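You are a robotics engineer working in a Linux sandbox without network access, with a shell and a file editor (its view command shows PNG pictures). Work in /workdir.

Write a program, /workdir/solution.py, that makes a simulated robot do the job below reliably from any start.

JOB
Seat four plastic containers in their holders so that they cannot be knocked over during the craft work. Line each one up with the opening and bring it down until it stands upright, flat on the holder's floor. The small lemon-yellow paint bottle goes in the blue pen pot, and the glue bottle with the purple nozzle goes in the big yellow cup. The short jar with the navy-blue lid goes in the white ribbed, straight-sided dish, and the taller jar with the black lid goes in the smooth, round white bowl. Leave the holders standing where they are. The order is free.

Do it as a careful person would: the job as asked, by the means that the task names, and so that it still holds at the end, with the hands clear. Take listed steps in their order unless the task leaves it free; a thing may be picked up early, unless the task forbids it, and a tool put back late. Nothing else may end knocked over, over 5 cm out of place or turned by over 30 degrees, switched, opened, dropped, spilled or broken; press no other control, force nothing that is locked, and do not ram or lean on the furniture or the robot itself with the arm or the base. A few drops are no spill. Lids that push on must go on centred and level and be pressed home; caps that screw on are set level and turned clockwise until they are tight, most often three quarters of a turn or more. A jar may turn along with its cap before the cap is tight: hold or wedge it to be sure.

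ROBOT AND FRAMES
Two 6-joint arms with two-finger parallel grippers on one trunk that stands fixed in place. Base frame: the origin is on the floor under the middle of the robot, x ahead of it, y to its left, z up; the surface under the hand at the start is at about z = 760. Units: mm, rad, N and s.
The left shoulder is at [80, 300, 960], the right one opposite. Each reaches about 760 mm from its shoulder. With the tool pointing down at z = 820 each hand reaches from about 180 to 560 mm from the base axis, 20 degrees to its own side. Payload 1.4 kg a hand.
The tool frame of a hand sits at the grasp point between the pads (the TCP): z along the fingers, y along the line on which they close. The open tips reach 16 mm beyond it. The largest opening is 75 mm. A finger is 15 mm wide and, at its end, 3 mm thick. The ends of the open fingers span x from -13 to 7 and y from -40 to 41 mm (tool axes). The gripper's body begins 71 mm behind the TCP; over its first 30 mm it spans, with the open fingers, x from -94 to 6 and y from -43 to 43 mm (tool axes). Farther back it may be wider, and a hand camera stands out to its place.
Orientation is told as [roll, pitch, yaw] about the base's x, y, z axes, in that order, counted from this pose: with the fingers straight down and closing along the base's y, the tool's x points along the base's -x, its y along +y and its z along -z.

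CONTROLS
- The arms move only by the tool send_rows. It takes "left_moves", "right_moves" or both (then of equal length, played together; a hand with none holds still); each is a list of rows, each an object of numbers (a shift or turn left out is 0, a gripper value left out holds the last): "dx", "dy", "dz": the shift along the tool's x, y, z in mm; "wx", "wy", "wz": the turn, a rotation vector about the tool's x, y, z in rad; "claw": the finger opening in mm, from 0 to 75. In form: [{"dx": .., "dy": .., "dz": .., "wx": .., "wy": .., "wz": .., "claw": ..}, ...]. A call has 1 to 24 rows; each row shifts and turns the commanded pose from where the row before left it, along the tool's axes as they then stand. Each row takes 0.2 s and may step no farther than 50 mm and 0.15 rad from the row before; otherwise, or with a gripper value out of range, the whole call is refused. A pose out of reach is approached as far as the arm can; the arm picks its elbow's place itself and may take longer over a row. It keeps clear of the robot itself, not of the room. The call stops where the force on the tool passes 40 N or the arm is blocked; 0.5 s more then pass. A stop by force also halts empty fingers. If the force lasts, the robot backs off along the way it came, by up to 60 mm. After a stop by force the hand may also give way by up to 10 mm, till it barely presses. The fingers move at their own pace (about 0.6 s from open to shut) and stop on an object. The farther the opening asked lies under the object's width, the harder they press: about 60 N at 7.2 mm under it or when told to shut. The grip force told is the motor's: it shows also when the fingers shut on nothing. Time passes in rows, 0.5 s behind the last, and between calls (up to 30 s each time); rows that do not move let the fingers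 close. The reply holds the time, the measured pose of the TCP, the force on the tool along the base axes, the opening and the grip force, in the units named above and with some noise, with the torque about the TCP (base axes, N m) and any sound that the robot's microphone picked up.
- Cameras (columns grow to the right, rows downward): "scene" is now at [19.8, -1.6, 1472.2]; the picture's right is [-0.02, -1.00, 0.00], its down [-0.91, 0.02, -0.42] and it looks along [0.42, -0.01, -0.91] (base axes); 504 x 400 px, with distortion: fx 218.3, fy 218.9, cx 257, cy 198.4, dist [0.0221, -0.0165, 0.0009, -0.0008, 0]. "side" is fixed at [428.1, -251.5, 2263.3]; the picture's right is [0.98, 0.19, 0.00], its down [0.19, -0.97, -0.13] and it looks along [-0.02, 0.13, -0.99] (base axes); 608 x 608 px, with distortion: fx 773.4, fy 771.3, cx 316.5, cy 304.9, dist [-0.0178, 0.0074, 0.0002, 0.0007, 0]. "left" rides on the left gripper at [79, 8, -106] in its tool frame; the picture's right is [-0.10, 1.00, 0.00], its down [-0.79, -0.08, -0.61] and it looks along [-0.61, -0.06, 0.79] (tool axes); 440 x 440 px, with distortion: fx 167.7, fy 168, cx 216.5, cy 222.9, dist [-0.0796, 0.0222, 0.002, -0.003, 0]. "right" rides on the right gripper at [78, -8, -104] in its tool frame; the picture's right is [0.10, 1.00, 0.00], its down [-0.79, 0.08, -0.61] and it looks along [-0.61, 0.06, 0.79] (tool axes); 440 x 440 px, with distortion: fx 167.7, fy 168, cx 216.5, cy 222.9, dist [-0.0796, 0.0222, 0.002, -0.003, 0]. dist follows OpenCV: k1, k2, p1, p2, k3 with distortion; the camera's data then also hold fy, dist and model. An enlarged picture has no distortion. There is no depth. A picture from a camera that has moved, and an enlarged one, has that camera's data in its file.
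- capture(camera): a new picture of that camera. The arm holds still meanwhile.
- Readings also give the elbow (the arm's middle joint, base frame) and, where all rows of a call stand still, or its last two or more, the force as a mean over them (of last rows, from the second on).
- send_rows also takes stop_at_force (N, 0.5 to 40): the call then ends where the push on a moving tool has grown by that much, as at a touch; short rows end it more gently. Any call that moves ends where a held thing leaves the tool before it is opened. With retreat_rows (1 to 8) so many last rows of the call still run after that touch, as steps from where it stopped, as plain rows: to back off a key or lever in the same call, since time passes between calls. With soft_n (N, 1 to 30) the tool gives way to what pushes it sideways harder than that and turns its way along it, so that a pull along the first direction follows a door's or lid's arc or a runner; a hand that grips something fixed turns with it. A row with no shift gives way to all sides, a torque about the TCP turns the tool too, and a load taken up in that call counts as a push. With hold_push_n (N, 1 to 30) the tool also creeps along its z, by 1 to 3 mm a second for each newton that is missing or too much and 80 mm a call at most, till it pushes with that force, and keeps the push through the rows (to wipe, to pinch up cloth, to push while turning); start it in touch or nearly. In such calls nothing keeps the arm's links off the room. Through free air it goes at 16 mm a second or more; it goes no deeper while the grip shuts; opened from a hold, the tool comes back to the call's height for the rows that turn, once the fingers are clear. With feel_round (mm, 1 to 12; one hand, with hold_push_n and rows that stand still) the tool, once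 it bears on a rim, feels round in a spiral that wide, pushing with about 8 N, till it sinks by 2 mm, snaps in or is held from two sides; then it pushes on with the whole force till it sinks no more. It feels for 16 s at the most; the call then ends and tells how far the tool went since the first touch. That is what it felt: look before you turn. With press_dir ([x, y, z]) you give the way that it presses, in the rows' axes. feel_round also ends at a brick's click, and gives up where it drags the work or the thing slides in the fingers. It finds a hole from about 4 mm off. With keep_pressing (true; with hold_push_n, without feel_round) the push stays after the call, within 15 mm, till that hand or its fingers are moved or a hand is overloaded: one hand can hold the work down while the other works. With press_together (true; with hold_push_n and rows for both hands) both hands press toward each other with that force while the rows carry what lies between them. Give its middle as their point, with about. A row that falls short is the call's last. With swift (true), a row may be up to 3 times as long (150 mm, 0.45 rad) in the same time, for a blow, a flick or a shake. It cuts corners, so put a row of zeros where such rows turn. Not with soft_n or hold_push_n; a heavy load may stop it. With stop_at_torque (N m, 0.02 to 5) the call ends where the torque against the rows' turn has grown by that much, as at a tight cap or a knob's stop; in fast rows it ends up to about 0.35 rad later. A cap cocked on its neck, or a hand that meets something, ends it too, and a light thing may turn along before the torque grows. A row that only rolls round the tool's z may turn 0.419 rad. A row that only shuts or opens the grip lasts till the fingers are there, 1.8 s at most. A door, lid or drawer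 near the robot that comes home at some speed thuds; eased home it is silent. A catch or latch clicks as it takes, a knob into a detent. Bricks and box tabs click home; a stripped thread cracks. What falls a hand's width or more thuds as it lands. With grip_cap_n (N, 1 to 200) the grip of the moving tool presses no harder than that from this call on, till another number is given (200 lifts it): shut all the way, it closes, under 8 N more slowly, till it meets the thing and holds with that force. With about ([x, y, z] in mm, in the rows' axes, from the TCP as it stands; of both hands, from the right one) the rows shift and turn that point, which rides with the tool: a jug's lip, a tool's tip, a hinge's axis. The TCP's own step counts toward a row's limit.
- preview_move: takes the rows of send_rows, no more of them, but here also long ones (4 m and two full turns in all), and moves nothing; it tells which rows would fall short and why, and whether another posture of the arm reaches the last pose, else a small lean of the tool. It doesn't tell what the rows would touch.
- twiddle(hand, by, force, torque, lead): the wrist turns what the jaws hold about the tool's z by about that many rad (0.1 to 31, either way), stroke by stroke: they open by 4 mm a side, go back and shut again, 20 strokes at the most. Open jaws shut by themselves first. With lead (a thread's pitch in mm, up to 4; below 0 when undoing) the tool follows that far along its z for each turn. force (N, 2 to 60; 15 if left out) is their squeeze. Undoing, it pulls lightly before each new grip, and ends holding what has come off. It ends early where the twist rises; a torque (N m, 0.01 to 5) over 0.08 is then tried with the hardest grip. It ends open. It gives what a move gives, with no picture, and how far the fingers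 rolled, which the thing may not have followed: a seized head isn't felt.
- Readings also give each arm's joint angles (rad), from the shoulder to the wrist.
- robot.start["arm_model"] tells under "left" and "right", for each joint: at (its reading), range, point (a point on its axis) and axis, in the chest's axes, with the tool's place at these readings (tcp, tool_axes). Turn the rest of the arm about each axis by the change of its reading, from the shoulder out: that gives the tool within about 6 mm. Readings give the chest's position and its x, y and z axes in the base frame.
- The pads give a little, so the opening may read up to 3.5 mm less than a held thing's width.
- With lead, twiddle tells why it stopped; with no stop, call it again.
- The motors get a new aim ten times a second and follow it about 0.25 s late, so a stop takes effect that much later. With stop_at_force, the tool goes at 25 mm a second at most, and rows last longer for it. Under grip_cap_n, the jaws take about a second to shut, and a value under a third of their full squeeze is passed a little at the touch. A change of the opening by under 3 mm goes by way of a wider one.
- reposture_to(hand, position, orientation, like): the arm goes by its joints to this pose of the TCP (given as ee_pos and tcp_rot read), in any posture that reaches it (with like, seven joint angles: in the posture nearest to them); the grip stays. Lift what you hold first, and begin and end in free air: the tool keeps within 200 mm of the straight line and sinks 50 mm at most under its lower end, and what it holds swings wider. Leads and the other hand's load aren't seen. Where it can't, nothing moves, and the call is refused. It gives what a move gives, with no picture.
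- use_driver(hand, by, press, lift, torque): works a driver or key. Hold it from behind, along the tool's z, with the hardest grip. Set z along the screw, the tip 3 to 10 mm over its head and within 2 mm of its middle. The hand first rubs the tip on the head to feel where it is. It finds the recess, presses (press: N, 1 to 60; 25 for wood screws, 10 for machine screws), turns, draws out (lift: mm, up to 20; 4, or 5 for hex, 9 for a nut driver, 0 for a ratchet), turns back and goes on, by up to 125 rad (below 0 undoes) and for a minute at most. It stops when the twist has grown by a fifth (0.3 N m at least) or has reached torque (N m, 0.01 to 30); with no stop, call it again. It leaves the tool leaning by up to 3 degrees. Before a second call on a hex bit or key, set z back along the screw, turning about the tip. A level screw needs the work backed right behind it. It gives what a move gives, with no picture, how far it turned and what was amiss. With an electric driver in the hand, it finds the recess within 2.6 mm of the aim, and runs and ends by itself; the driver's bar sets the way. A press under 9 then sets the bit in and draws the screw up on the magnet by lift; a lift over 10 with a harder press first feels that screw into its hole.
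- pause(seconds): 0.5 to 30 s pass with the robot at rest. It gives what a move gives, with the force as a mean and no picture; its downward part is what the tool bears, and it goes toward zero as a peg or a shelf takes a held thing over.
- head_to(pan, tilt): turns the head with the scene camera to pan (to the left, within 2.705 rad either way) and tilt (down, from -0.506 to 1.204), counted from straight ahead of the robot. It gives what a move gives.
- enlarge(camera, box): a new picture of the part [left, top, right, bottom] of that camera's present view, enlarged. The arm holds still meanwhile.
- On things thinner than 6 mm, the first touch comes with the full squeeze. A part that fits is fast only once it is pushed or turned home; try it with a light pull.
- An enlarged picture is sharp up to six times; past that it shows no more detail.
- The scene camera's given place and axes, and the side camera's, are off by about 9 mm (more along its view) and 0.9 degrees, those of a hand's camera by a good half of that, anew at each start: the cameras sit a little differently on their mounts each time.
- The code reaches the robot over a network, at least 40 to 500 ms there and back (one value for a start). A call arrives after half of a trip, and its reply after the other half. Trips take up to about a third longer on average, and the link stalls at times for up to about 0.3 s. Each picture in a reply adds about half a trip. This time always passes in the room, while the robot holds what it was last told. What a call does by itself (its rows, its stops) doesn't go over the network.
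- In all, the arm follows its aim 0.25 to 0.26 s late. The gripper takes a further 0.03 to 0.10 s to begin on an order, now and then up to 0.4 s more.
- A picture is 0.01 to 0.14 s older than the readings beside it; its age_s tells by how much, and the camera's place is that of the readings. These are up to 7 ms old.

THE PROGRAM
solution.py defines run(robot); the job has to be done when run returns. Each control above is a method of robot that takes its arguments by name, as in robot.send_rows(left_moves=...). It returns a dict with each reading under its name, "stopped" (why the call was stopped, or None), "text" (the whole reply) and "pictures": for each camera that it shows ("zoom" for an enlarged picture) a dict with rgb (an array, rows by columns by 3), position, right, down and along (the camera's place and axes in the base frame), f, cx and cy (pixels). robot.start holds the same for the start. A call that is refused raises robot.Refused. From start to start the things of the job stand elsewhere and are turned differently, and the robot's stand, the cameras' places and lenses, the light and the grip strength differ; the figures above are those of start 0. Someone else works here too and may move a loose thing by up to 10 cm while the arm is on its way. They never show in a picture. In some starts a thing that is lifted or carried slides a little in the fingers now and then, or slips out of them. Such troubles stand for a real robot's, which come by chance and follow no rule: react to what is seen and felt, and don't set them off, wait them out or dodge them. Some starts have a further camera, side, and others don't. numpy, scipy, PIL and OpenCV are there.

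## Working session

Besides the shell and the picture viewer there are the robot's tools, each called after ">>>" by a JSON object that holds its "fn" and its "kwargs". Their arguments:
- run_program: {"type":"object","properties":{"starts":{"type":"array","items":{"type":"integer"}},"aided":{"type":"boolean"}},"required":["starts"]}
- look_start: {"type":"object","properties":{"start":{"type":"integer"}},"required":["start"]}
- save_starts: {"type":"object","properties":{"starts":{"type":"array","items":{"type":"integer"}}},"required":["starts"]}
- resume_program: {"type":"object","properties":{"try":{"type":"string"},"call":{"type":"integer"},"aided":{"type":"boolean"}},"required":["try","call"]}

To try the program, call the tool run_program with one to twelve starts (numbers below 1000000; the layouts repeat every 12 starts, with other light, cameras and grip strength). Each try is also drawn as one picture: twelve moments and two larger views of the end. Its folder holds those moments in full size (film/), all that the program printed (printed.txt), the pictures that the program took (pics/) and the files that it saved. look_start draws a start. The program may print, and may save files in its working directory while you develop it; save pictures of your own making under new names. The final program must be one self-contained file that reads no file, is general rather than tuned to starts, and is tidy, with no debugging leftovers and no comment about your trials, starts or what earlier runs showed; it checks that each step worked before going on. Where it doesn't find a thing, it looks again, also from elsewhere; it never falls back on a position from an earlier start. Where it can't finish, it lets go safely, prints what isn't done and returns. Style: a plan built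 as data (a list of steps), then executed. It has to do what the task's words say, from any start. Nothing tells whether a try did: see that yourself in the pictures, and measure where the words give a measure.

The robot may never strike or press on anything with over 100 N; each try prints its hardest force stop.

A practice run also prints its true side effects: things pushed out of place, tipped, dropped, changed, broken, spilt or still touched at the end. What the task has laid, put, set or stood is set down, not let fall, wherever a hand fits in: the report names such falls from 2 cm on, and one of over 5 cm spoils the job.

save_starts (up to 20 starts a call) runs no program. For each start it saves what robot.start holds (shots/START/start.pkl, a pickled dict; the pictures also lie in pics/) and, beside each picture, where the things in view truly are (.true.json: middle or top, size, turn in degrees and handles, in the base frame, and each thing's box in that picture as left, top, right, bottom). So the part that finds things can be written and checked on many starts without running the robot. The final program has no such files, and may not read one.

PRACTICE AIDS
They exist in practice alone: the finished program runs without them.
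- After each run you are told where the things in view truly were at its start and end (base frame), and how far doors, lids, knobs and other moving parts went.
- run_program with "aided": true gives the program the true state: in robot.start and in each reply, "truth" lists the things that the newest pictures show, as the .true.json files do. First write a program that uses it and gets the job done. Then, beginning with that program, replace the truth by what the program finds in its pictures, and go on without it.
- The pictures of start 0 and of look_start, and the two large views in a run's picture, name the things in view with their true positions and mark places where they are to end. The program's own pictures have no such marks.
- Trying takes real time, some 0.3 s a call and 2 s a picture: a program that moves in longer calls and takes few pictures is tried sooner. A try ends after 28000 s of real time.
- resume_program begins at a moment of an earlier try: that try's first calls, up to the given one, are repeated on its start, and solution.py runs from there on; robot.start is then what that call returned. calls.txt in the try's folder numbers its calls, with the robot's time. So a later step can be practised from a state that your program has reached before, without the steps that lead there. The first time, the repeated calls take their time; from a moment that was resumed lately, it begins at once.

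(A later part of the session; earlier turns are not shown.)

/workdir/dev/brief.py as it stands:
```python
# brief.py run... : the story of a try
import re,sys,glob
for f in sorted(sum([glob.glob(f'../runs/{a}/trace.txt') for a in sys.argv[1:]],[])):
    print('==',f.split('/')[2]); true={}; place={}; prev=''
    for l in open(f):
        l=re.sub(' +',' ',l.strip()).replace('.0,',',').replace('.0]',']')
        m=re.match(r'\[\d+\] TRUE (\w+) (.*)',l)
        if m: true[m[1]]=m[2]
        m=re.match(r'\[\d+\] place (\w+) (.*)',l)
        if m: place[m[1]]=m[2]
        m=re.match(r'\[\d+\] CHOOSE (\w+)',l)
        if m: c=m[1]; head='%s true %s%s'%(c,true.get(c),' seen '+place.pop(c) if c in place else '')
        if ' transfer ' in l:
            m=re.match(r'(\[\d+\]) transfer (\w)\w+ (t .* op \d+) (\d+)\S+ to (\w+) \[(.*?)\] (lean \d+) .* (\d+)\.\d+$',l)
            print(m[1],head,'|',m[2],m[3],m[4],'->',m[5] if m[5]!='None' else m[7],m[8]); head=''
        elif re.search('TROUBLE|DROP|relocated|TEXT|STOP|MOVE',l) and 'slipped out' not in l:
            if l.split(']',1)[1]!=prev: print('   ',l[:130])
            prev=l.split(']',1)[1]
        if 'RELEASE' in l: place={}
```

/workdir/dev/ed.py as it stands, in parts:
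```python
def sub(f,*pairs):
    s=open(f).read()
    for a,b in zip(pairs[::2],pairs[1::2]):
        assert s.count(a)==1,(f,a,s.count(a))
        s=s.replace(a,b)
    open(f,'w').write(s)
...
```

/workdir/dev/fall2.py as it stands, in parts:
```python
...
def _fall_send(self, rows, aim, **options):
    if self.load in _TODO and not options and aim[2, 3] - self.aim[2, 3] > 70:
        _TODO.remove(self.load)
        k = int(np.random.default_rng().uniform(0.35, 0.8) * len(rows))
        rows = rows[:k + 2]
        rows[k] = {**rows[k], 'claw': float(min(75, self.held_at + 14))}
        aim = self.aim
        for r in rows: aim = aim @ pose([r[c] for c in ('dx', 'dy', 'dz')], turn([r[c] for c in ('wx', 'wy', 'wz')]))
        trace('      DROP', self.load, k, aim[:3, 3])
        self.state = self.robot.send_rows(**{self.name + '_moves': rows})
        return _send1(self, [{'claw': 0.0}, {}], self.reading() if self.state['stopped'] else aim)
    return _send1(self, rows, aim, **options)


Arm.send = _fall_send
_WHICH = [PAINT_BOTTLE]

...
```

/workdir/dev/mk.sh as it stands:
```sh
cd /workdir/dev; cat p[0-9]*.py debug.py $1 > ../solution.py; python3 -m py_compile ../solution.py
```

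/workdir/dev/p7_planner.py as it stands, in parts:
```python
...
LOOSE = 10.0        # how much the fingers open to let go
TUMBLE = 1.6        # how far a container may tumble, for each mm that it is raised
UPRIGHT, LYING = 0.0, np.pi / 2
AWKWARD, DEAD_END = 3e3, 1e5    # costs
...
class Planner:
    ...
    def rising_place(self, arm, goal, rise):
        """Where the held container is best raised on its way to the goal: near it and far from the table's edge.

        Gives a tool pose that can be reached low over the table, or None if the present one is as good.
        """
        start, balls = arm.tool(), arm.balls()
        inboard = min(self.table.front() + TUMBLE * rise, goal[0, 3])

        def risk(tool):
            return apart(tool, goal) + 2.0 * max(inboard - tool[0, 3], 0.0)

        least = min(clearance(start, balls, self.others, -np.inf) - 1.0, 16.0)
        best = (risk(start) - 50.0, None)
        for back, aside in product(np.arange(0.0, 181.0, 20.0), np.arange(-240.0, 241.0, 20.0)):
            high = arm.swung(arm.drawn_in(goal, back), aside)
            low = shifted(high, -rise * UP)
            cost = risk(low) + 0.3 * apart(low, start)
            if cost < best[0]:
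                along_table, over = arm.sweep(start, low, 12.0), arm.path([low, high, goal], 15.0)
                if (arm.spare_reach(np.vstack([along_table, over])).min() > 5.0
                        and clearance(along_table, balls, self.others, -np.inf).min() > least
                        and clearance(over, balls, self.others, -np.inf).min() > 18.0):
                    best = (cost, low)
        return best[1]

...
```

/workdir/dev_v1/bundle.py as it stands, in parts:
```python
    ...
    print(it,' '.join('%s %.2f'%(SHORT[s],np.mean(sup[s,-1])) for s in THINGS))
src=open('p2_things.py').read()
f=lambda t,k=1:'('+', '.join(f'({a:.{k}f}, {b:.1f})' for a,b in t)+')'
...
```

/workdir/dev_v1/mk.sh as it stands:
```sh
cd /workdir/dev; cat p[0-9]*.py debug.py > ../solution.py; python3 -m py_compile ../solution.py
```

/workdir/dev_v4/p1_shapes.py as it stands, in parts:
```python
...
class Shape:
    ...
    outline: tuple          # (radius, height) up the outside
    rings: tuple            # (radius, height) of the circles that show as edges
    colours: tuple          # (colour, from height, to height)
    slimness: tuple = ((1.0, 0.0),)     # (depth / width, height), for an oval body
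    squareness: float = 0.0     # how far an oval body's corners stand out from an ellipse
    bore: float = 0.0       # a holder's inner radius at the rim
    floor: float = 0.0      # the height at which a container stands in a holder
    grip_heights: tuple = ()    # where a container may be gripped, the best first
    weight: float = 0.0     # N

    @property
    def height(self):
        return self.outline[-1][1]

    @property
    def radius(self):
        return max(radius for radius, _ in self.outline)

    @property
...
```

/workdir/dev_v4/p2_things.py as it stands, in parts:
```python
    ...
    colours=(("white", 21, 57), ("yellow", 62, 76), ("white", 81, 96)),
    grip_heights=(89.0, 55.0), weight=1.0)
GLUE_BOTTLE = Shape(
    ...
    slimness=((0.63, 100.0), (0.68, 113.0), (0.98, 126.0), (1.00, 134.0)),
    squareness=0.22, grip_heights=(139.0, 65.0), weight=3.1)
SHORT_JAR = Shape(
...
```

```bash
cd /workdir/dev && sed -i 's/_WHICH = \[PAINT_BOTTLE\]/_WHICH = [GLUE_BOTTLE]/; s/uniform(0.35, 0.8)/uniform(0.2, 0.7)/' fall2.py && sh mk.sh fall2.py; python3 brief.py '01[678]_*' | grep -A2 "DROP glu\|==" | cut -c1-170
```

```text
== 016_start0
[8] glu true None | r t 35 h 139 op 75 2 -> cup 3
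[46] pnt true None | r t 40 h 89 op 75 2 -> pot 3
--
== 016_start4
[8] glu true None | r t 35 h 139 op 75 1 -> cup 2
[44] pnt true None | r t 35 h 89 op 75 0 -> pot 0
--
== 016_start5
[8] glu true None | r t 35 h 139 op 75 1 -> cup 4
    [19] DROP glu 12
    [20] TEXT heard: thud
[29] glu true [541, -288, 781] 90 -96.00 seen [ 555.4 -272.1 781.3] lean 90 dir -6 | r t 110 h 139 op 41 802 -> lean 90 2626
--
== 017_start10
    [8] MOVE glu [ 1.6 -57.3 0. ] blind 1
[8] glu true None | r t 35 h 139 op 75 0 -> cup 2
--
== 017_start7
    [8] MOVE glu [-31.7 39.3 0. ] blind 2
[8] glu true None | r t 35 h 139 op 75 0 -> cup 2
--
== 017_start8
    [8] MOVE glu [-51.5 -31.8 0. ] blind 2
[8] glu true None | r t 40 h 139 op 75 1 -> cup 4
--
== 017_start9
    [8] MOVE glu [-77.2 33.4 0. ] blind 0
[8] glu true None | r t 35 h 139 op 75 61 -> cup 63
--
== 018_start11
[8] glu true None | r t 40 h 139 op 75 1 -> cup 2
    [23] DROP glu 2
    [24] TEXT heard: thud
[33] glu true [535, -282, 882] 4 | r t 45 h 139 op 75 3 -> cup 6
--
== 018_start12
[8] glu true None | r t 40 h 139 op 75 1 -> cup 2
    [23] DROP glu 3
    [24] TEXT heard: thud
    [43] relocated cup None
--
== 018_start2
[8] glu true None | r t 45 h 139 op 75 10 -> cup 20
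    [23] DROP glu 4
    [24] TEXT heard: thud
[33] glu true [580, -339, 883] 3 | r t 50 h 139 op 75 21 -> cup 43
--
== 018_start3
[8] glu true None | r t 45 h 139 op 75 9 -> cup 18
    [22] DROP glu 2
    [23] TEXT heard: thud
    [42] relocated cup None
```

>>> {"fn": "run_program", "kwargs": {"starts": [0,2,4,5,7,11], "aided": true}}

```text
start 0: the program ran to its end; ended at 121 s after 57 calls; force stops 0; side effects: wood glue tipped; picture: runs/035_start0/film.png
truly, at the start (base frame, mm): paint bottle middle [423.0, 22.0, 806.0], turned 131.0 degrees; pen pot middle [552.0, -121.0, 809.0], turned 76.0 degrees; blue paint jar middle [430.0, 130.0, 788.0], turned -90.0 degrees; mixing dish middle [549.0, 76.0, 783.0], turned 47.0 degrees; glue bottle middle [390.0, -71.0, 847.0], turned 177.0 degrees; yellow cup middle [514.0, -398.0, 835.0], turned 78.0 degrees; black paint jar middle [408.0, 361.0, 804.0], turned -92.0 degrees; bead bowl middle [575.0, 293.0, 785.0], turned -85.0 degrees; black paint lid middle [408.0, 361.0, 845.0], turned -92.0 degrees; blue paint lid middle [430.0, 130.0, 813.0], turned -90.0 degrees; bottle cap middle [423.0, 22.0, 848.0], turned 131.0 degrees; small wooden heart middle [679.0, 410.0, 763.0], turned -80.0 degrees; pine plaque middle [730.0, 270.0, 766.0], turned -90.0 degrees; wooden star middle [743.0, 476.0, 763.0], turned -70.0 degrees; fine brush middle [749.0, 141.0, 764.0], turned -2.0 degrees; slatted wooden heart middle [829.0, -218.0, 764.0], turned 154.0 degrees
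truly, at the end (base frame, mm): paint bottle middle [423.0, 22.0, 806.0], turned 131.0 degrees; pen pot middle [552.0, -121.0, 809.0], turned 76.0 degrees; blue paint jar middle [430.0, 130.0, 788.0], turned -90.0 degrees; mixing dish middle [549.0, 76.0, 783.0], turned 47.0 degrees; glue bottle middle [641.0, -288.0, 781.0], turned 70.0 degrees; yellow cup middle [514.0, -398.0, 835.0], turned 78.0 degrees; black paint jar middle [408.0, 361.0, 804.0], turned -92.0 degrees; bead bowl middle [575.0, 293.0, 785.0], turned -85.0 degrees; black paint lid middle [408.0, 361.0, 845.0], turned -92.0 degrees
carry: the glue bottle slipped out of the fingers
choose: no hand has the room and the reach to move the glue bottle
choose: no hand has the room and the reach to move the glue bottle
choose: no hand has the room and the reach to move the glue bottle
choose: no hand has the room and the reach to move the glue bottle
choose: no hand has the room and the reach to move the glue bottle
choose: no hand has the room and the reach to move the glue bottle
choose: no hand has the room and the reach to move the glue bottle
seated []

start 2: the program ran to its end; ended at 470 s after 237 calls; force stops 0; side effects: pen pot was pushed out of place; picture: runs/035_start2/film.png
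truly, at the start (base frame, mm): paint bottle middle [531.0, -54.0, 806.0], turned -102.0 degrees; pen pot middle [618.0, -137.0, 809.0], turned 177.0 degrees; blue paint jar middle [480.0, 130.0, 788.0], turned -90.0 degrees; mixing dish middle [600.0, 87.0, 783.0], turned -127.0 degrees; glue bottle middle [427.0, -143.0, 847.0], turned 141.0 degrees; yellow cup middle [581.0, -336.0, 835.0], turned -60.0 degrees; black paint jar middle [491.0, 310.0, 804.0], turned -88.0 degrees; bead bowl middle [622.0, 241.0, 785.0], turned -76.0 degrees; black paint lid middle [491.0, 310.0, 845.0], turned -88.0 degrees; blue paint lid middle [480.0, 130.0, 813.0], turned -90.0 degrees; bottle cap middle [531.0, -54.0, 848.0], turned -102.0 degrees; small wooden heart middle [729.0, 410.0, 763.0], turned -80.0 degrees; pine plaque middle [780.0, 270.0, 766.0], turned -90.0 degrees; wooden star middle [793.0, 476.0, 763.0], turned -70.0 degrees
truly, at the end (base frame, mm): paint bottle middle [531.0, -54.0, 806.0], turned -102.0 degrees; pen pot middle [639.0, -76.0, 809.0], turned -164.0 degrees; blue paint jar middle [480.0, 130.0, 788.0], turned -90.0 degrees; mixing dish middle [600.0, 87.0, 783.0], turned -127.0 degrees; glue bottle middle [580.0, -336.0, 883.0], turned 76.0 degrees; yellow cup middle [580.0, -336.0, 835.0], turned -61.0 degrees; black paint jar middle [491.0, 310.0, 804.0], turned -88.0 degrees; bead bowl middle [622.0, 241.0, 785.0], turned -76.0 degrees; black paint lid middle [491.0, 310.0, 845.0], turned -88.0 degrees
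carry: the glue bottle slipped out of the fingers
carry: the glue bottle slipped out of the fingers
lift: the glue bottle slipped out of the fingers
seated ['glue bottle']

start 4: the program ran to its end; ended at 368 s after 141 calls; force stops 0; side effects: wood glue tipped; picture: runs/035_start4/film.png
truly, at the start (base frame, mm): paint bottle middle [451.0, -109.0, 806.0], turned 32.0 degrees; pen pot middle [545.0, -131.0, 809.0], turned -64.0 degrees; blue paint jar middle [430.0, 80.0, 788.0], turned -90.0 degrees; mixing dish middle [538.0, 21.0, 783.0], turned -162.0 degrees; glue bottle middle [407.0, -208.0, 847.0], turned -38.0 degrees; yellow cup middle [475.0, -350.0, 835.0], turned -84.0 degrees; black paint jar middle [438.0, 199.0, 804.0], turned 9.0 degrees; bead bowl middle [566.0, 275.0, 785.0], turned -73.0 degrees; black paint lid middle [438.0, 199.0, 845.0], turned 9.0 degrees; blue paint lid middle [430.0, 80.0, 813.0], turned -90.0 degrees; bottle cap middle [451.0, -109.0, 848.0], turned 32.0 degrees; small wooden heart middle [679.0, 360.0, 763.0], turned -80.0 degrees; pine plaque middle [730.0, 220.0, 766.0], turned -90.0 degrees; wooden star middle [743.0, 426.0, 763.0], turned -70.0 degrees; fine brush middle [749.0, 91.0, 764.0], turned -2.0 degrees; wooden tag middle [810.0, 370.0, 763.0], turned -102.0 degrees
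truly, at the end (base frame, mm): paint bottle middle [451.0, -109.0, 806.0], turned 32.0 degrees; pen pot middle [545.0, -131.0, 809.0], turned -64.0 degrees; blue paint jar middle [430.0, 80.0, 788.0], turned -90.0 degrees; mixing dish middle [538.0, 21.0, 783.0], turned -162.0 degrees; glue bottle middle [566.0, -320.0, 792.0], turned -143.0 degrees; yellow cup middle [475.0, -350.0, 835.0], turned -84.0 degrees; black paint jar middle [438.0, 199.0, 804.0], turned 9.0 degrees; bead bowl middle [566.0, 275.0, 785.0], turned -73.0 degrees
carry: the glue bottle slipped out of the fingers
approach: the glue bottle is not where it was
approach: the glue bottle is not where it was
approach: the glue bottle is not where it was
approach: the glue bottle is not where it was
approach: the glue bottle is not where it was
approach: the glue bottle is not where it was
approach: the glue bottle is not where it was
seated []

start 5: the program ran to its end; ended at 185 s after 83 calls; force stops 0; side effects: none; picture: runs/035_start5/film.png
truly, at the start (base frame, mm): paint bottle middle [399.0, -18.0, 806.0], turned -168.0 degrees; pen pot middle [529.0, -35.0, 809.0], turned 70.0 degrees; blue paint jar middle [430.0, 130.0, 788.0], turned -90.0 degrees; mixing dish middle [562.0, 111.0, 783.0], turned -118.0 degrees; glue bottle middle [386.0, -239.0, 847.0], turned -89.0 degrees; yellow cup middle [475.0, -354.0, 835.0], turned -177.0 degrees; black paint jar middle [445.0, 328.0, 804.0], turned -141.0 degrees; bead bowl middle [568.0, 299.0, 785.0], turned 4.0 degrees; black paint lid middle [445.0, 328.0, 845.0], turned -141.0 degrees; blue paint lid middle [430.0, 130.0, 813.0], turned -90.0 degrees; bottle cap middle [399.0, -18.0, 848.0], turned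 -168.0 degrees; small wooden heart middle [679.0, 410.0, 763.0], turned -80.0 degrees; pine plaque middle [730.0, 270.0, 766.0], turned -90.0 degrees; wooden star middle [743.0, 476.0, 763.0], turned -70.0 degrees; fine brush middle [749.0, 141.0, 764.0], turned -2.0 degrees; wooden tag middle [810.0, 420.0, 763.0], turned -102.0 degrees
truly, at the end (base frame, mm): paint bottle middle [399.0, -18.0, 806.0], turned -168.0 degrees; pen pot middle [529.0, -35.0, 809.0], turned 70.0 degrees; blue paint jar middle [430.0, 130.0, 788.0], turned -90.0 degrees; mixing dish middle [562.0, 111.0, 783.0], turned -118.0 degrees; glue bottle middle [478.0, -354.0, 883.0], turned -91.0 degrees; yellow cup middle [479.0, -353.0, 835.0], turned -177.0 degrees; black paint jar middle [445.0, 328.0, 804.0], turned -141.0 degrees; bead bowl middle [568.0, 299.0, 785.0], turned 4.0 degrees; black paint lid middle [445.0, 328.0, 845.0], turned -141.0 degrees
lift: the glue bottle slipped out of the fingers
carry: the glue bottle slipped out of the fingers
seated ['glue bottle']

start 7: the program ran to its end; ended at 135 s after 72 calls; force stops 0; side effects: none; picture: runs/035_start7/film.png
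truly, at the start (base frame, mm): paint bottle middle [439.0, 24.0, 806.0], turned -50.0 degrees; pen pot middle [522.0, -175.0, 809.0], turned 173.0 degrees; blue paint jar middle [430.0, 130.0, 788.0], turned -90.0 degrees; mixing dish middle [570.0, 113.0, 783.0], turned -44.0 degrees; glue bottle middle [413.0, -216.0, 847.0], turned -176.0 degrees; yellow cup middle [515.0, -359.0, 835.0], turned -44.0 degrees; black paint jar middle [416.0, 317.0, 804.0], turned 64.0 degrees; bead bowl middle [601.0, 273.0, 785.0], turned 98.0 degrees; black paint lid middle [416.0, 317.0, 845.0], turned 64.0 degrees; blue paint lid middle [430.0, 130.0, 813.0], turned -90.0 degrees; bottle cap middle [439.0, 24.0, 848.0], turned -51.0 degrees; small wooden heart middle [679.0, 410.0, 763.0], turned -80.0 degrees; pine plaque middle [730.0, 270.0, 766.0], turned -90.0 degrees; wooden star middle [743.0, 476.0, 763.0], turned -70.0 degrees; fine brush middle [749.0, 141.0, 764.0], turned -2.0 degrees; slatted wooden heart middle [829.0, -218.0, 764.0], turned 154.0 degrees
truly, at the end (base frame, mm): paint bottle middle [439.0, 24.0, 806.0], turned -50.0 degrees; pen pot middle [522.0, -175.0, 809.0], turned 173.0 degrees; blue paint jar middle [430.0, 130.0, 788.0], turned -90.0 degrees; mixing dish middle [570.0, 113.0, 783.0], turned -44.0 degrees; glue bottle middle [517.0, -359.0, 883.0], turned 179.0 degrees; yellow cup middle [517.0, -359.0, 835.0], turned -45.0 degrees; black paint jar middle [416.0, 317.0, 804.0], turned 64.0 degrees; bead bowl middle [601.0, 273.0, 785.0], turned 98.0 degrees; black paint lid middle [416.0, 317.0, 845.0], turned 64.0 degrees
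carry: the glue bottle slipped out of the fingers
seated ['glue bottle']

start 11: the program ran to its end; ended at 262 s after 130 calls; force stops 0; side effects: none; picture: runs/035_start11/film.png
truly, at the start (base frame, mm): paint bottle middle [393.0, -36.0, 806.0], turned 156.0 degrees; pen pot middle [535.0, -67.0, 809.0], turned -29.0 degrees; blue paint jar middle [430.0, 130.0, 788.0], turned -90.0 degrees; mixing dish middle [544.0, 56.0, 783.0], turned -70.0 degrees; glue bottle middle [403.0, -256.0, 847.0], turned -31.0 degrees; yellow cup middle [537.0, -286.0, 835.0], turned -173.0 degrees; black paint jar middle [427.0, 382.0, 804.0], turned 3.0 degrees; bead bowl middle [603.0, 286.0, 785.0], turned -96.0 degrees; black paint lid middle [427.0, 382.0, 845.0], turned 3.0 degrees; blue paint lid middle [430.0, 130.0, 813.0], turned -90.0 degrees; bottle cap middle [393.0, -36.0, 848.0], turned 156.0 degrees; small wooden heart middle [679.0, 410.0, 763.0], turned -80.0 degrees; pine plaque middle [730.0, 270.0, 766.0], turned -90.0 degrees; wooden star middle [743.0, 476.0, 763.0], turned -70.0 degrees; fine brush middle [749.0, 141.0, 764.0], turned -2.0 degrees; wooden tag middle [810.0, 420.0, 763.0], turned -102.0 degrees
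truly, at the end (base frame, mm): paint bottle middle [393.0, -36.0, 806.0], turned 156.0 degrees; pen pot middle [535.0, -67.0, 809.0], turned -29.0 degrees; blue paint jar middle [430.0, 130.0, 788.0], turned -90.0 degrees; mixing dish middle [544.0, 56.0, 783.0], turned -70.0 degrees; glue bottle middle [538.0, -286.0, 883.0], turned 28.0 degrees; yellow cup middle [537.0, -287.0, 835.0], turned -173.0 degrees; black paint jar middle [427.0, 382.0, 804.0], turned 3.0 degrees; bead bowl middle [603.0, 286.0, 785.0], turned -96.0 degrees; black paint lid middle [427.0, 382.0, 845.0], turned 3.0 degrees
carry: the glue bottle slipped out of the fingers
lift: the glue bottle slipped out of the fingers
seated ['glue bottle']
```

```bash
cd /workdir/dev; python3 brief.py '035_*' | cut -c1-200;  grep -h "  near" ../runs/035_*/trace.txt | sed 's/  */ /g'
```

```text
== 035_start0
[8] glu true None | r t 35 h 139 op 75 1 -> cup 3
    [23] DROP glu 7 [ 532.9 -300.8 1086.1]
    [24] TEXT heard: thud
    [33] TROUBLE no hand has the room and the reach to move the glue bottle
== 035_start11
[8] glu true None | r t 40 h 139 op 75 1 -> cup 2
    [22] DROP glu 6 [ 525.8 -167.5 1066.3]
    [23] TEXT heard: thud
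[32] glu true [395, -207, 781] 90 -86.00 seen [ 407.2 -212.5 781.3] lean 90 dir -176 | r t -50 h 139 op 75 17 -> lean 0 739
    [43] STOP stopped in row 11 (right hand): the held thing left the tool; the commanded pose is now the measured one
[51] glu true [399, -203, 781] 90 -89.00 seen [ 411.8 -208.7 781.3] lean 90 dir -178 | r t -50 h 139 op 75 31 -> lean 0 753
[91] glu true [444, -190, 847] 0 | r t 40 h 139 op 75 2 -> cup 4
== 035_start2
[8] glu true None | r t 45 h 139 op 75 10 -> cup 20
    [22] DROP glu 6 [ 582.7 -216.2 1098.9]
    [23] TEXT heard: thud
    [42] relocated glu None
    [50] relocated glu [ 580.1 -204. 781.3]
[52] glu true [654, -152, 781] 90 127.00 seen [ 649.7 -151.8 781.3] lean 90 dir 37 | r t 130 h 65 op 75 868 -> lean 90 2793
    [69] STOP stopped in row 12 (right hand): the held thing left the tool; the commanded pose is now the measured one
    [69] TEXT heard: thud
[78] glu true [604, -155, 781] 90 102.00 seen [ 604.3 -156.4 781.3] lean 90 dir 11 | r t 130 h 65 op 75 531 -> lean 90 2315
[122] glu true [429, -138, 781] 90 156.00 seen [ 429.6 -136.8 781.3] lean 90 dir 66 | l t -60 h 139 op 41 965 -> lean 0 1922
[175] glu true [438, -50, 847] 0 | r t 45 h 139 op 75 6 -> cup 15
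[198] glu true [435, -54, 847] 0 | r t 50 h 139 op 75 21 -> cup 43
== 035_start4
[8] glu true None | r t 35 h 139 op 75 2 -> cup 3
    [20] DROP glu 6 [ 481.5 -225.5 1101.6]
[34] glu true [566, -320, 792] 90 -143.00 seen [ 502.4 -282.3 869.3] lean 14 dir -165 | r t 30 h 139 op 75 40 -> cup 44
    [36] relocated glu None
    [39] TROUBLE the glue bottle is not where it was
[51] glu true [566, -320, 792] 90 -143.00 seen [ 500.7 -279.7 869.2] lean 14 dir -163 | r t 30 h 139 op 75 33 -> cup 37
    [53] relocated glu None
    [56] TROUBLE the glue bottle is not where it was
[68] glu true [566, -320, 792] 90 -143.00 seen [ 520.8 -295.3 852.3] lean 12 dir -158 | r t 30 h 139 op 75 37 -> cup 41
    [70] relocated glu None
    [73] TROUBLE the glue bottle is not where it was
[85] glu true [566, -320, 792] 90 -143.00 seen [ 482.9 -267.5 894.2] lean 15 dir -170 | r t 30 h 139 op 75 15 -> cup 19
    [87] relocated glu None
    [91] TROUBLE the glue bottle is not where it was
[99] glu true [566, -320, 792] 90 -143.00 seen [ 493.8 -281.9 893.3] lean 13 dir -157 | r t 30 h 139 op 75 7 -> cup 12
    [101] relocated glu None
    [104] TROUBLE the glue bottle is not where it was
[116] glu true [566, -320, 792] 90 -143.00 seen [ 515.1 -289.6 850.1] lean 14 dir -164 | r t 30 h 139 op 75 100 -> cup 105
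    [118] relocated glu None
    [120] TROUBLE the glue bottle is not where it was
[132] glu true [566, -320, 792] 90 -143.00 seen [ 514.8 -290.2 851.4] lean 13 dir -160 | r t 30 h 139 op 75 87 -> cup 91
    [134] relocated glu None
    [137] TROUBLE the glue bottle is not where it was
== 035_start5
[8] glu true None | r t 35 h 139 op 75 1 -> cup 4
    [17] STOP stopped in row 10 (right hand): the held thing left the tool; the commanded pose is now the measured one
[25] glu true [389, -235, 847] 0 | r t 35 h 139 op 75 1 -> cup 3
    [37] DROP glu 4 [ 475.7 -229.8 1051.7]
[47] glu true [471, -234, 847] 0 | r t 40 h 139 op 75 127 -> cup 132
== 035_start7
[8] glu true None | r t 35 h 139 op 75 0 -> cup 2
    [22] DROP glu 4 [ 484. -253.3 1050.1]
[32] glu true [476, -250, 847] 0 | r t 45 h 139 op 75 36 -> cup 43
[23] near [ 515. -283.8 919.2] [ 3.6 -2.7 6.5] [ 523.8 -285.9 783.5] 41.91
[22] near [ 521.3 -170. 917.5] [1.4 2.8 3.2] [ 527.9 -165.1 780.2] 33.98
[105] near [ 527.6 -172.5 920.7] [-0.2 0.7 4.9] [ 534.7 -169.9 781.9] 27.52
[22] near [ 557.3 -212.9 918.6] [3.5 0.6 8.4] [ 568.3 -209.9 785.8] 21.93
[212] near [ 542.9 -213.6 919.8] [2.5 3.5 6.7] [ 552.5 -207.5 784.1] 43.71
[20] near [ 481.8 -245. 920.1] [1.4 1.9 5.9] [ 489.8 -243.2 783. ] 41.63
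[37] near [ 478.5 -219.6 920.8] [-0.4 -0.5 1. ] [ 485.7 -219. 774.8] 37.16
[22] near [ 466.6 -254. 918.3] [0.2 2.5 3.6] [ 470. -251. 780.6] 21.59
[46] near [ 510.9 -259. 918.7] [-0.6 -1.3 3.5] [ 517.7 -261.1 780.6] 20.53
```

```bash
cd /workdir/dev && cat p4_survey.py; cat show.py
```

```text
# ---------------------------------------------------------------- finding things on the table

WORK_AREA = np.array([(300.0, -560.0), (740.0, 580.0)])


def resting(shape, axes):
    """The pose of a thing with these axes that rests at height zero with its middle over the origin."""
    return pose(np.r_[-(axes @ shape.middle)[:2], -(shape.skin @ axes[2]).min()], axes)


def is_level(frame):
    """Whether a thing stands, lies or is upside down, rather than leaning."""
    return abs(np.sin(2 * lean(frame))) < 1e-4


def leeway(shape, frame, play):
    """How far a thing's pose may be off (see slid), given how far it may be off along the table."""
    leaning, angle = not is_level(frame), np.clip(0.05 * play, 0.1, 0.3)
    directed = shape.oval or np.sin(lean(frame)) > 1e-4
    return np.array([play, play, min(play, 8.0) * leaning, angle * leaning, angle * leaning, angle * directed])


def slid(shape, frame, step):
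    return nudge(step, apply(frame, shape.middle)) @ frame


def without(places, *shapes):
    return {shape: frame for shape, frame in places.items() if shape not in shapes}


def distances(points, places):
    """How far each point is from the nearest of the things."""
    gaps = [shape.distance(apply(inverse(frame), points)) for shape, frame in places.items()]
    return np.min([np.full(points.shape[:-1], 1000.0)] + gaps, axis=0)


def seen_from(camera, places):
    back = inverse(camera)
    return {shape: back @ frame for shape, frame in places.items()}


class Search:
    """The search for one thing in one picture, among other things whose places are known."""
    RESTS = ((8, 0.0), (8, 15.0), (8, 44.0), (25, 0.0), (25, 12.0), (45, 0.0), (68, 0.0), (90, 0.0),
             (112, 0.0), (135, 0.0), (180, 0.0))    # (lean in degrees, height over the table) after a fall

    def __init__(self, picture, camera, shape, others, area=WORK_AREA):
        self.picture, self.camera, self.shape, self.others, self.area = picture, camera, shape, others, area

    def scene(self, frame):
        return seen_from(self.camera, {**self.others, self.shape: frame})

    def covers(self, points):
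        return np.all((points[..., :2] > self.area[0]) & (points[..., :2] < self.area[1]), axis=-1)

    def shift_scores(self, scene, reach):
        """Shifts along the table, and how well the thing matches after each."""
        offsets = np.arange(-reach, reach, 3.5)
        blur = 4 if np.linalg.norm(apply(scene[self.shape], self.shape.middle)) > 300.0 else 8
        shifts = np.array([(x, y, 0.0) for x in offsets for y in offsets])
        moves = poses(shifts @ self.camera[:3, :3], Rotation.identity())
        return shifts, Template(self.picture, scene, [self.shape], whole=True, colouring=1.0).scores(moves, blur)

    def upright(self):
        """The likeliest poses of the thing if it stands free on the table."""
        shape, cell, matches = self.shape, min(np.ptp(self.area[:, 1]) / 6, 100.0), []
        for x in np.arange(*self.area[:, 0], cell) + cell / 2:
            for y in np.arange(*self.area[:, 1], cell) + cell / 2:
                frame = pose((x, y, TABLE_Z), turn(0.8 * UP))
                shifts, scores = self.shift_scores(seen_from(self.camera, {shape: frame}), cell / 2)
                for other, place in self.others.items():
                    gaps = np.linalg.norm((frame[:3, 3] + shifts - place[:3, 3])[:, :2], axis=1)
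                    scores[(gaps < 0.7 * (shape.radius + other.radius)) & (place[2, 3] < TABLE_Z + 15.0)] = 0.0
                matches.append((scores.max(), shifted(frame, shifts[scores.argmax()])))
        return [self.improved(frame) for frame in self.turned(best_of(matches, 2 if shape.oval else 4))]

    def turned(self, frames):
        headings = np.arange(6 if self.shape.oval else 1) * np.pi / 6
        return [frame @ pose(axes=turn(UP * heading)) for frame in frames for heading in headings]

    def sightings(self, colour):
        """Directions from the camera to the patches of a colour that no known thing explains."""
        layer = cv2.GaussianBlur(self.picture.colour(colour, 4), (0, 0), 3.0)
        rows, columns = np.nonzero((layer > 0.12) & (layer == cv2.dilate(layer, np.ones((15, 15)))))
        order = np.argsort(-layer[rows, columns])
        pixels = np.c_[columns, rows][order] - self.picture.centre
        rays = unit(np.c_[pixels, np.full(len(pixels), self.picture.f)]) @ self.camera[:3, :3].T
        eye = self.camera[:3, 3]
        points = eye + rays * (TABLE_Z + 40.0 - eye[2]) / np.minimum(rays[:, 2:], -0.01)
        open_ = self.covers(points)
        for other, frame in self.others.items():
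            if other.colours[0][0] == colour:
                back = inverse(frame)
                open_ &= ~other.hides(apply(back, points + 100.0 * rays), apply(back, eye), margin=3.0)
        chosen = []
        while open_.any() and len(chosen) < 5:
            chosen.append(rays[open_.argmax()])
            open_ &= np.linalg.norm(points - points[open_.argmax()], axis=1) > 25.0
        return chosen

    def fallen(self):
        """The likeliest poses of a container that has fallen: onto its side, its lid or something else."""
        shape, eye = self.shape, self.camera[:3, 3]
        colour, low, high = next(band for band in shape.colours if band[0] != "white")
        matches = {True: [], False: []}
        for ray in self.sightings(colour):
            for degrees, height in self.RESTS:
                angle, base = np.radians(degrees), UP * (TABLE_Z + height)
                count = 1 + int((12 + shape.height / 8) * np.sin(angle))
                for heading in np.arange(count) * 2 * np.pi / count:
                    frame = shifted(resting(shape, turn(UP * heading) @ turn((angle, 0.0, 0.0))), base)
                    mark = apply(frame, UP * (low + high) / 2)
                    frame = shifted(frame, eye + ray * (mark[2] - eye[2]) / ray[2] - mark)
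                    shifts, scores = self.shift_scores(self.scene(frame), 30.0)
                    matches[is_level(frame)].append((scores.max(), shifted(frame, shifts[scores.argmax()])))
        inside = self.turned([shifted(frame, UP * other.floor) for other, frame in self.others.items() if other.bore])
        return [self.improved(frame) for frame in best_of(matches[True], 6) + best_of(matches[False], 10) + inside]

    def improved(self, frame):
        about = inverse(self.camera) @ pose(apply(frame, self.shape.middle))
        template = Template(self.picture, self.scene(frame), [self.shape], whole=True, colouring=0.5)
        return slid(self.shape, frame, template.search(about, leeway(self.shape, frame, 5.0)))

    def refine(self, guess):
        """Fit the thing's pose near a guess. Gives how convincing the match is, and the pose."""
        shape = self.shape
        result = fit(self.picture, lambda step: self.scene(slid(shape, guess, step)),
                     leeway(shape, guess, 6.0), shapes=[shape])
        frame = slid(shape, guess, result.values)
        support, count = result.support.get(shape, 0.0), result.counts.get(shape, 0)
        colour = self.colour_match(self.scene(frame))
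        merit = (support - 0.2) * (0.5 + colour) * count / (count + 15)
        skin = apply(frame, shape.skin)
        if any(other.pierced_by(apply(inverse(place), skin), 8.0) for other, place in self.others.items()):
            merit *= 0.5
        if not is_level(frame):
            propped = distances(skin, self.others).min() < 12.0 and skin[:, 2].min() > TABLE_Z - 12.0
            merit *= 0.82 * propped
        trace_guess(shape, frame, support, colour, count, merit)
        return merit * (support > FAINT and colour > 0.3), frame

    def colour_match(self, scene):
        """How well the visible parts of the thing have their colours, from 0 to 1."""
        shape, shares = self.shape, []
        for colour, low, high in shape.colours:
            patch = shape.patch(inverse(scene[shape])[:3, 3], low, high)
            patch = apply(scene[shape], patch[in_sight(self.picture, scene, shape, patch)])
            if len(patch) >= 10:
                shares.append(float(self.picture.colour(colour, 2)[self.picture.index(patch)].mean()))
        return min(shares, default=0.0) ** 0.5

    def best(self, guesses):
        """The best pose near any of the guesses, or None."""
        matches = [match for match in map(self.refine, guesses) if match[0] > 0.0]
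        return best_of(matches, 1)[0] if matches else None


def best_of(matches, count):
    """The poses of the best few of the matches (score, pose)."""
    return [frame for _, frame in sorted(matches, key=lambda match: -match[0])[:count]]


def adjust(picture, camera_of, spread, start, places, play, in_hand=None):
    """Fit a camera's six parameters together with the things' places.

    Gives the parameters, the places and the fit.
    """
    def places_of(values):
        return {shape: slid(shape, places[shape], step) for shape, step in zip(places, values[6:].reshape(-1, 6))}

    def scene_of(values):
        return {**seen_from(camera_of(values[:6]), places_of(values)), **(in_hand or {})}

    leeways = np.ravel([leeway(shape, frame, play) for shape, frame in places.items()])
    result = fit(picture, scene_of, np.r_[spread, leeways], np.r_[start, 0 * leeways], list(places))
    return result.values[:6], places_of(result.values), result


def mosaic(shots):
    """One picture made of enlargements that a camera took from the same place."""
    f = min(shot["f"] for shot in shots)
    corners = np.array([(np.array(corner) - (shot["cx"], shot["cy"])) * f / shot["f"]
                        for shot in shots for corner in ((0, 0), shot["rgb"].shape[1::-1])])
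    low, size = corners.min(axis=0), np.ptp(corners, axis=0).astype(int)
    grid = np.dstack(np.meshgrid(np.arange(size[0]), np.arange(size[1]))) + low
    total, weight = 0.0, 0.0
    for shot in shots:
        limits = np.array(shot["rgb"].shape[1::-1]) - 1
        pixels = grid * shot["f"] / f + (shot["cx"], shot["cy"])
        depth = np.minimum(pixels, limits - pixels)
        share = np.exp(np.clip(depth, -200.0, 30.0).sum(axis=2, keepdims=True) / 4)
        total = total + share * sample(shot["rgb"].astype(np.float32), np.clip(pixels, 0, limits))
        weight = weight + share
    return {**shots[0], "rgb": total / weight, "f": f, "cx": -low[0], "cy": -low[1]}


def head_picture(robot, pan, tilt):
    """A sharp, wide picture from the head camera."""
    robot.head_to(pan=pan, tilt=tilt)
    lens = robot.start["pictures"]["scene"]
    limits = np.tile(lens["rgb"].shape[1::-1], 2)
    shots = []
    for middle in (-0.55, 0.0, 0.55):
        box = np.array([middle - 0.38, -0.32, middle + 0.38, 0.28]) * lens["f"] + [lens["cx"], lens["cy"]] * 2
        box = [int(edge) for edge in np.clip(box, 0, limits)]
        shots.append(robot.enlarge(camera="scene", box=box)["pictures"]["zoom"])
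    return Picture(mosaic(shots))


import pickle,sys,numpy as np
np.set_printoptions(precision=2,suppress=True,linewidth=200)
st,log,fits=pickle.load(open(f'../runs/{sys.argv[1]}/log.pkl','rb'))
for i in map(int,sys.argv[2:]):
    n,k,r=log[i-1]
    print('---',i,n,{a:b for a,b in k.items() if 'moves' not in a})
    for a,b in k.items():
        if 'moves' in a:
            print(a); print(np.array([[row.get(c,0) for c in ('dx','dy','dz','wx','wy','wz','claw')] for row in b]))
            side=a.split('_')[0]
            print('\n'.join(l[:200] for l in r['text'].split('\n') if not l.startswith(('left' if side=='right' else 'right')) and not l.startswith(('chest','head','truth','tru')))[:1200])
```

```bash
cd /workdir/dev && python3 - <<'E'
from ed import *
sub('p7_planner.py','TUMBLE = 1.6        # how far a container may tumble, for each mm that it is raised\n','','TUMBLE * rise','self.container.tumble')
sub('p1_shapes.py','    weight: float = 0.0     # N\n','    weight: float = 0.0     # N\n    tumble: float = 70.0    # how far a container may tumble and roll if it falls\n')
sub('p2_things.py','weight=1.0)','weight=1.0, tumble=145.0)','weight=3.1)','weight=3.1, tumble=95.0)')
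E
sh mk.sh; python3 pl.py 0 12 normal | sed 's/  */ /g; s/ | /\n      /g' | grep "h139\|h89"; (python3 pl.py 1 30 fallen > a.txt &  python3 pl.py 2 30 fallen > b.txt; wait); grep -c '' a.txt b.txt; grep -h '!!!!' a.txt b.txt | cut -c1-250
```

```text
0 r t35 h139 [386 -73]>[ 480 -289]>[ 510 -397] 0.4s x480 z+0
      r t35 h89 [419 19]>[515 -49]>[ 548 -122] 0.1s x515 z+0
2 r t45 h139 [ 422 -144]>[ 532 -233]>[ 576 -336] 0.4s x533 z+0
      r t45 h89 [526 -56]>None>[ 613 -138] 0.1s x527 z+0
4 r t35 h139 [ 403 -208]>[ 467 -229]>[ 471 -349] 0.1s x468 z+0
      r t35 h89 [ 447 -110]>[509 -59]>[ 541 -132] 0.1s x509 z+0
6 r t40 h139 [ 463 -116]>[ 514 -197]>[ 525 -317] 0.2s x514 z+0
      r t40 h89 [423 41]>[569 -82]>[ 595 -157] 0.2s x570 z+0
10 r t35 h139 [ 458 -125]>None>[ 461 -295] 0.0s x458 z+0
      r t40 h89 [442 17]>[563 -43]>[ 594 -117] 0.1s x564 z+0
11 r t40 h139 [ 398 -256]>[ 478 -188]>[ 532 -286] 0.2s x478 z+0
      r t35 h89 [389 -38]>[ 500 -150]>[531 -69] 0.2s x500 z+0
14 r t45 h139 [ 422 -144]>[ 532 -233]>[ 576 -336] 0.3s x533 z+0
      r t45 h89 [526 -56]>None>[ 613 -138] 0.1s x527 z+0
15 r t40 h139 [ 568 -228]>None>[ 544 -378] 0.1s x545 z+0
      r t40 h89 [437 5]>[555 -37]>[ 587 -110] 0.1s x555 z+0
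5 r t35 h139 [ 382 -239]>[ 448 -231]>[ 471 -353] 0.1s x448 z+0
      r t35 h89 [396 -20]>[481 29]>[525 -37] 0.1s x481 z+0
7 r t35 h139 [ 409 -216]>[ 492 -255]>[ 511 -358] 0.2s x493 z+0
      r t35 h89 [435 21]>[ 490 -101]>[ 518 -176] 0.1s x491 z+0
8 r t40 h139 [408 31]>None>[ 522 -252] 1.0s x409 z+0
      l t40 h89 [556 48]>None>[479 -64] 0.0s x480 z-0
9 r t35 h139 [ 493 -193]>None>[ 510 -343] 0.1s x493 z+0
      r t35 h89 [450 36]>[458 -17]>[499 -86] 0.1s x459 z+0
a.txt:30
b.txt:30
10 glu [ 594. -203.  781.] lean 90 dir 129 gap 6 | !!!! no hand has the room and the reach to move the glue bottle
7 glu [ 450. -252.  781.] lean 90 dir 10 gap 16 | !!!! no hand has the room and the reach to move the glue bottle
10 pnt [554. -53. 778.] lean 90 dir -109 gap 12 | !!!! no hand has the room and the reach to move the lemon-yellow paint bottle
7 glu [ 410. -264.  781.] lean 90 dir 35 gap 17 | !!!! no hand has the room and the reach to move the glue bottle
2 pnt [ 591. -218.  778.] lean 90 dir -52 gap 15 | !!!! no hand has the room and the reach to move the lemon-yellow paint bottle
```

```bash
cd /workdir/dev && python3 final.py && md5sum ../solution.py && mkdir -p ../dev_v5 && cp p[0-9]*.py debug.py ../solution.py ../dev_v5/
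```

```text
unused ['_', '__init__', '_eye']
undefined ['refusal', 'trouble']
lines 1709 long []
a82b66d4554afd604e72effdcce6b8b0  ../solution.py
```

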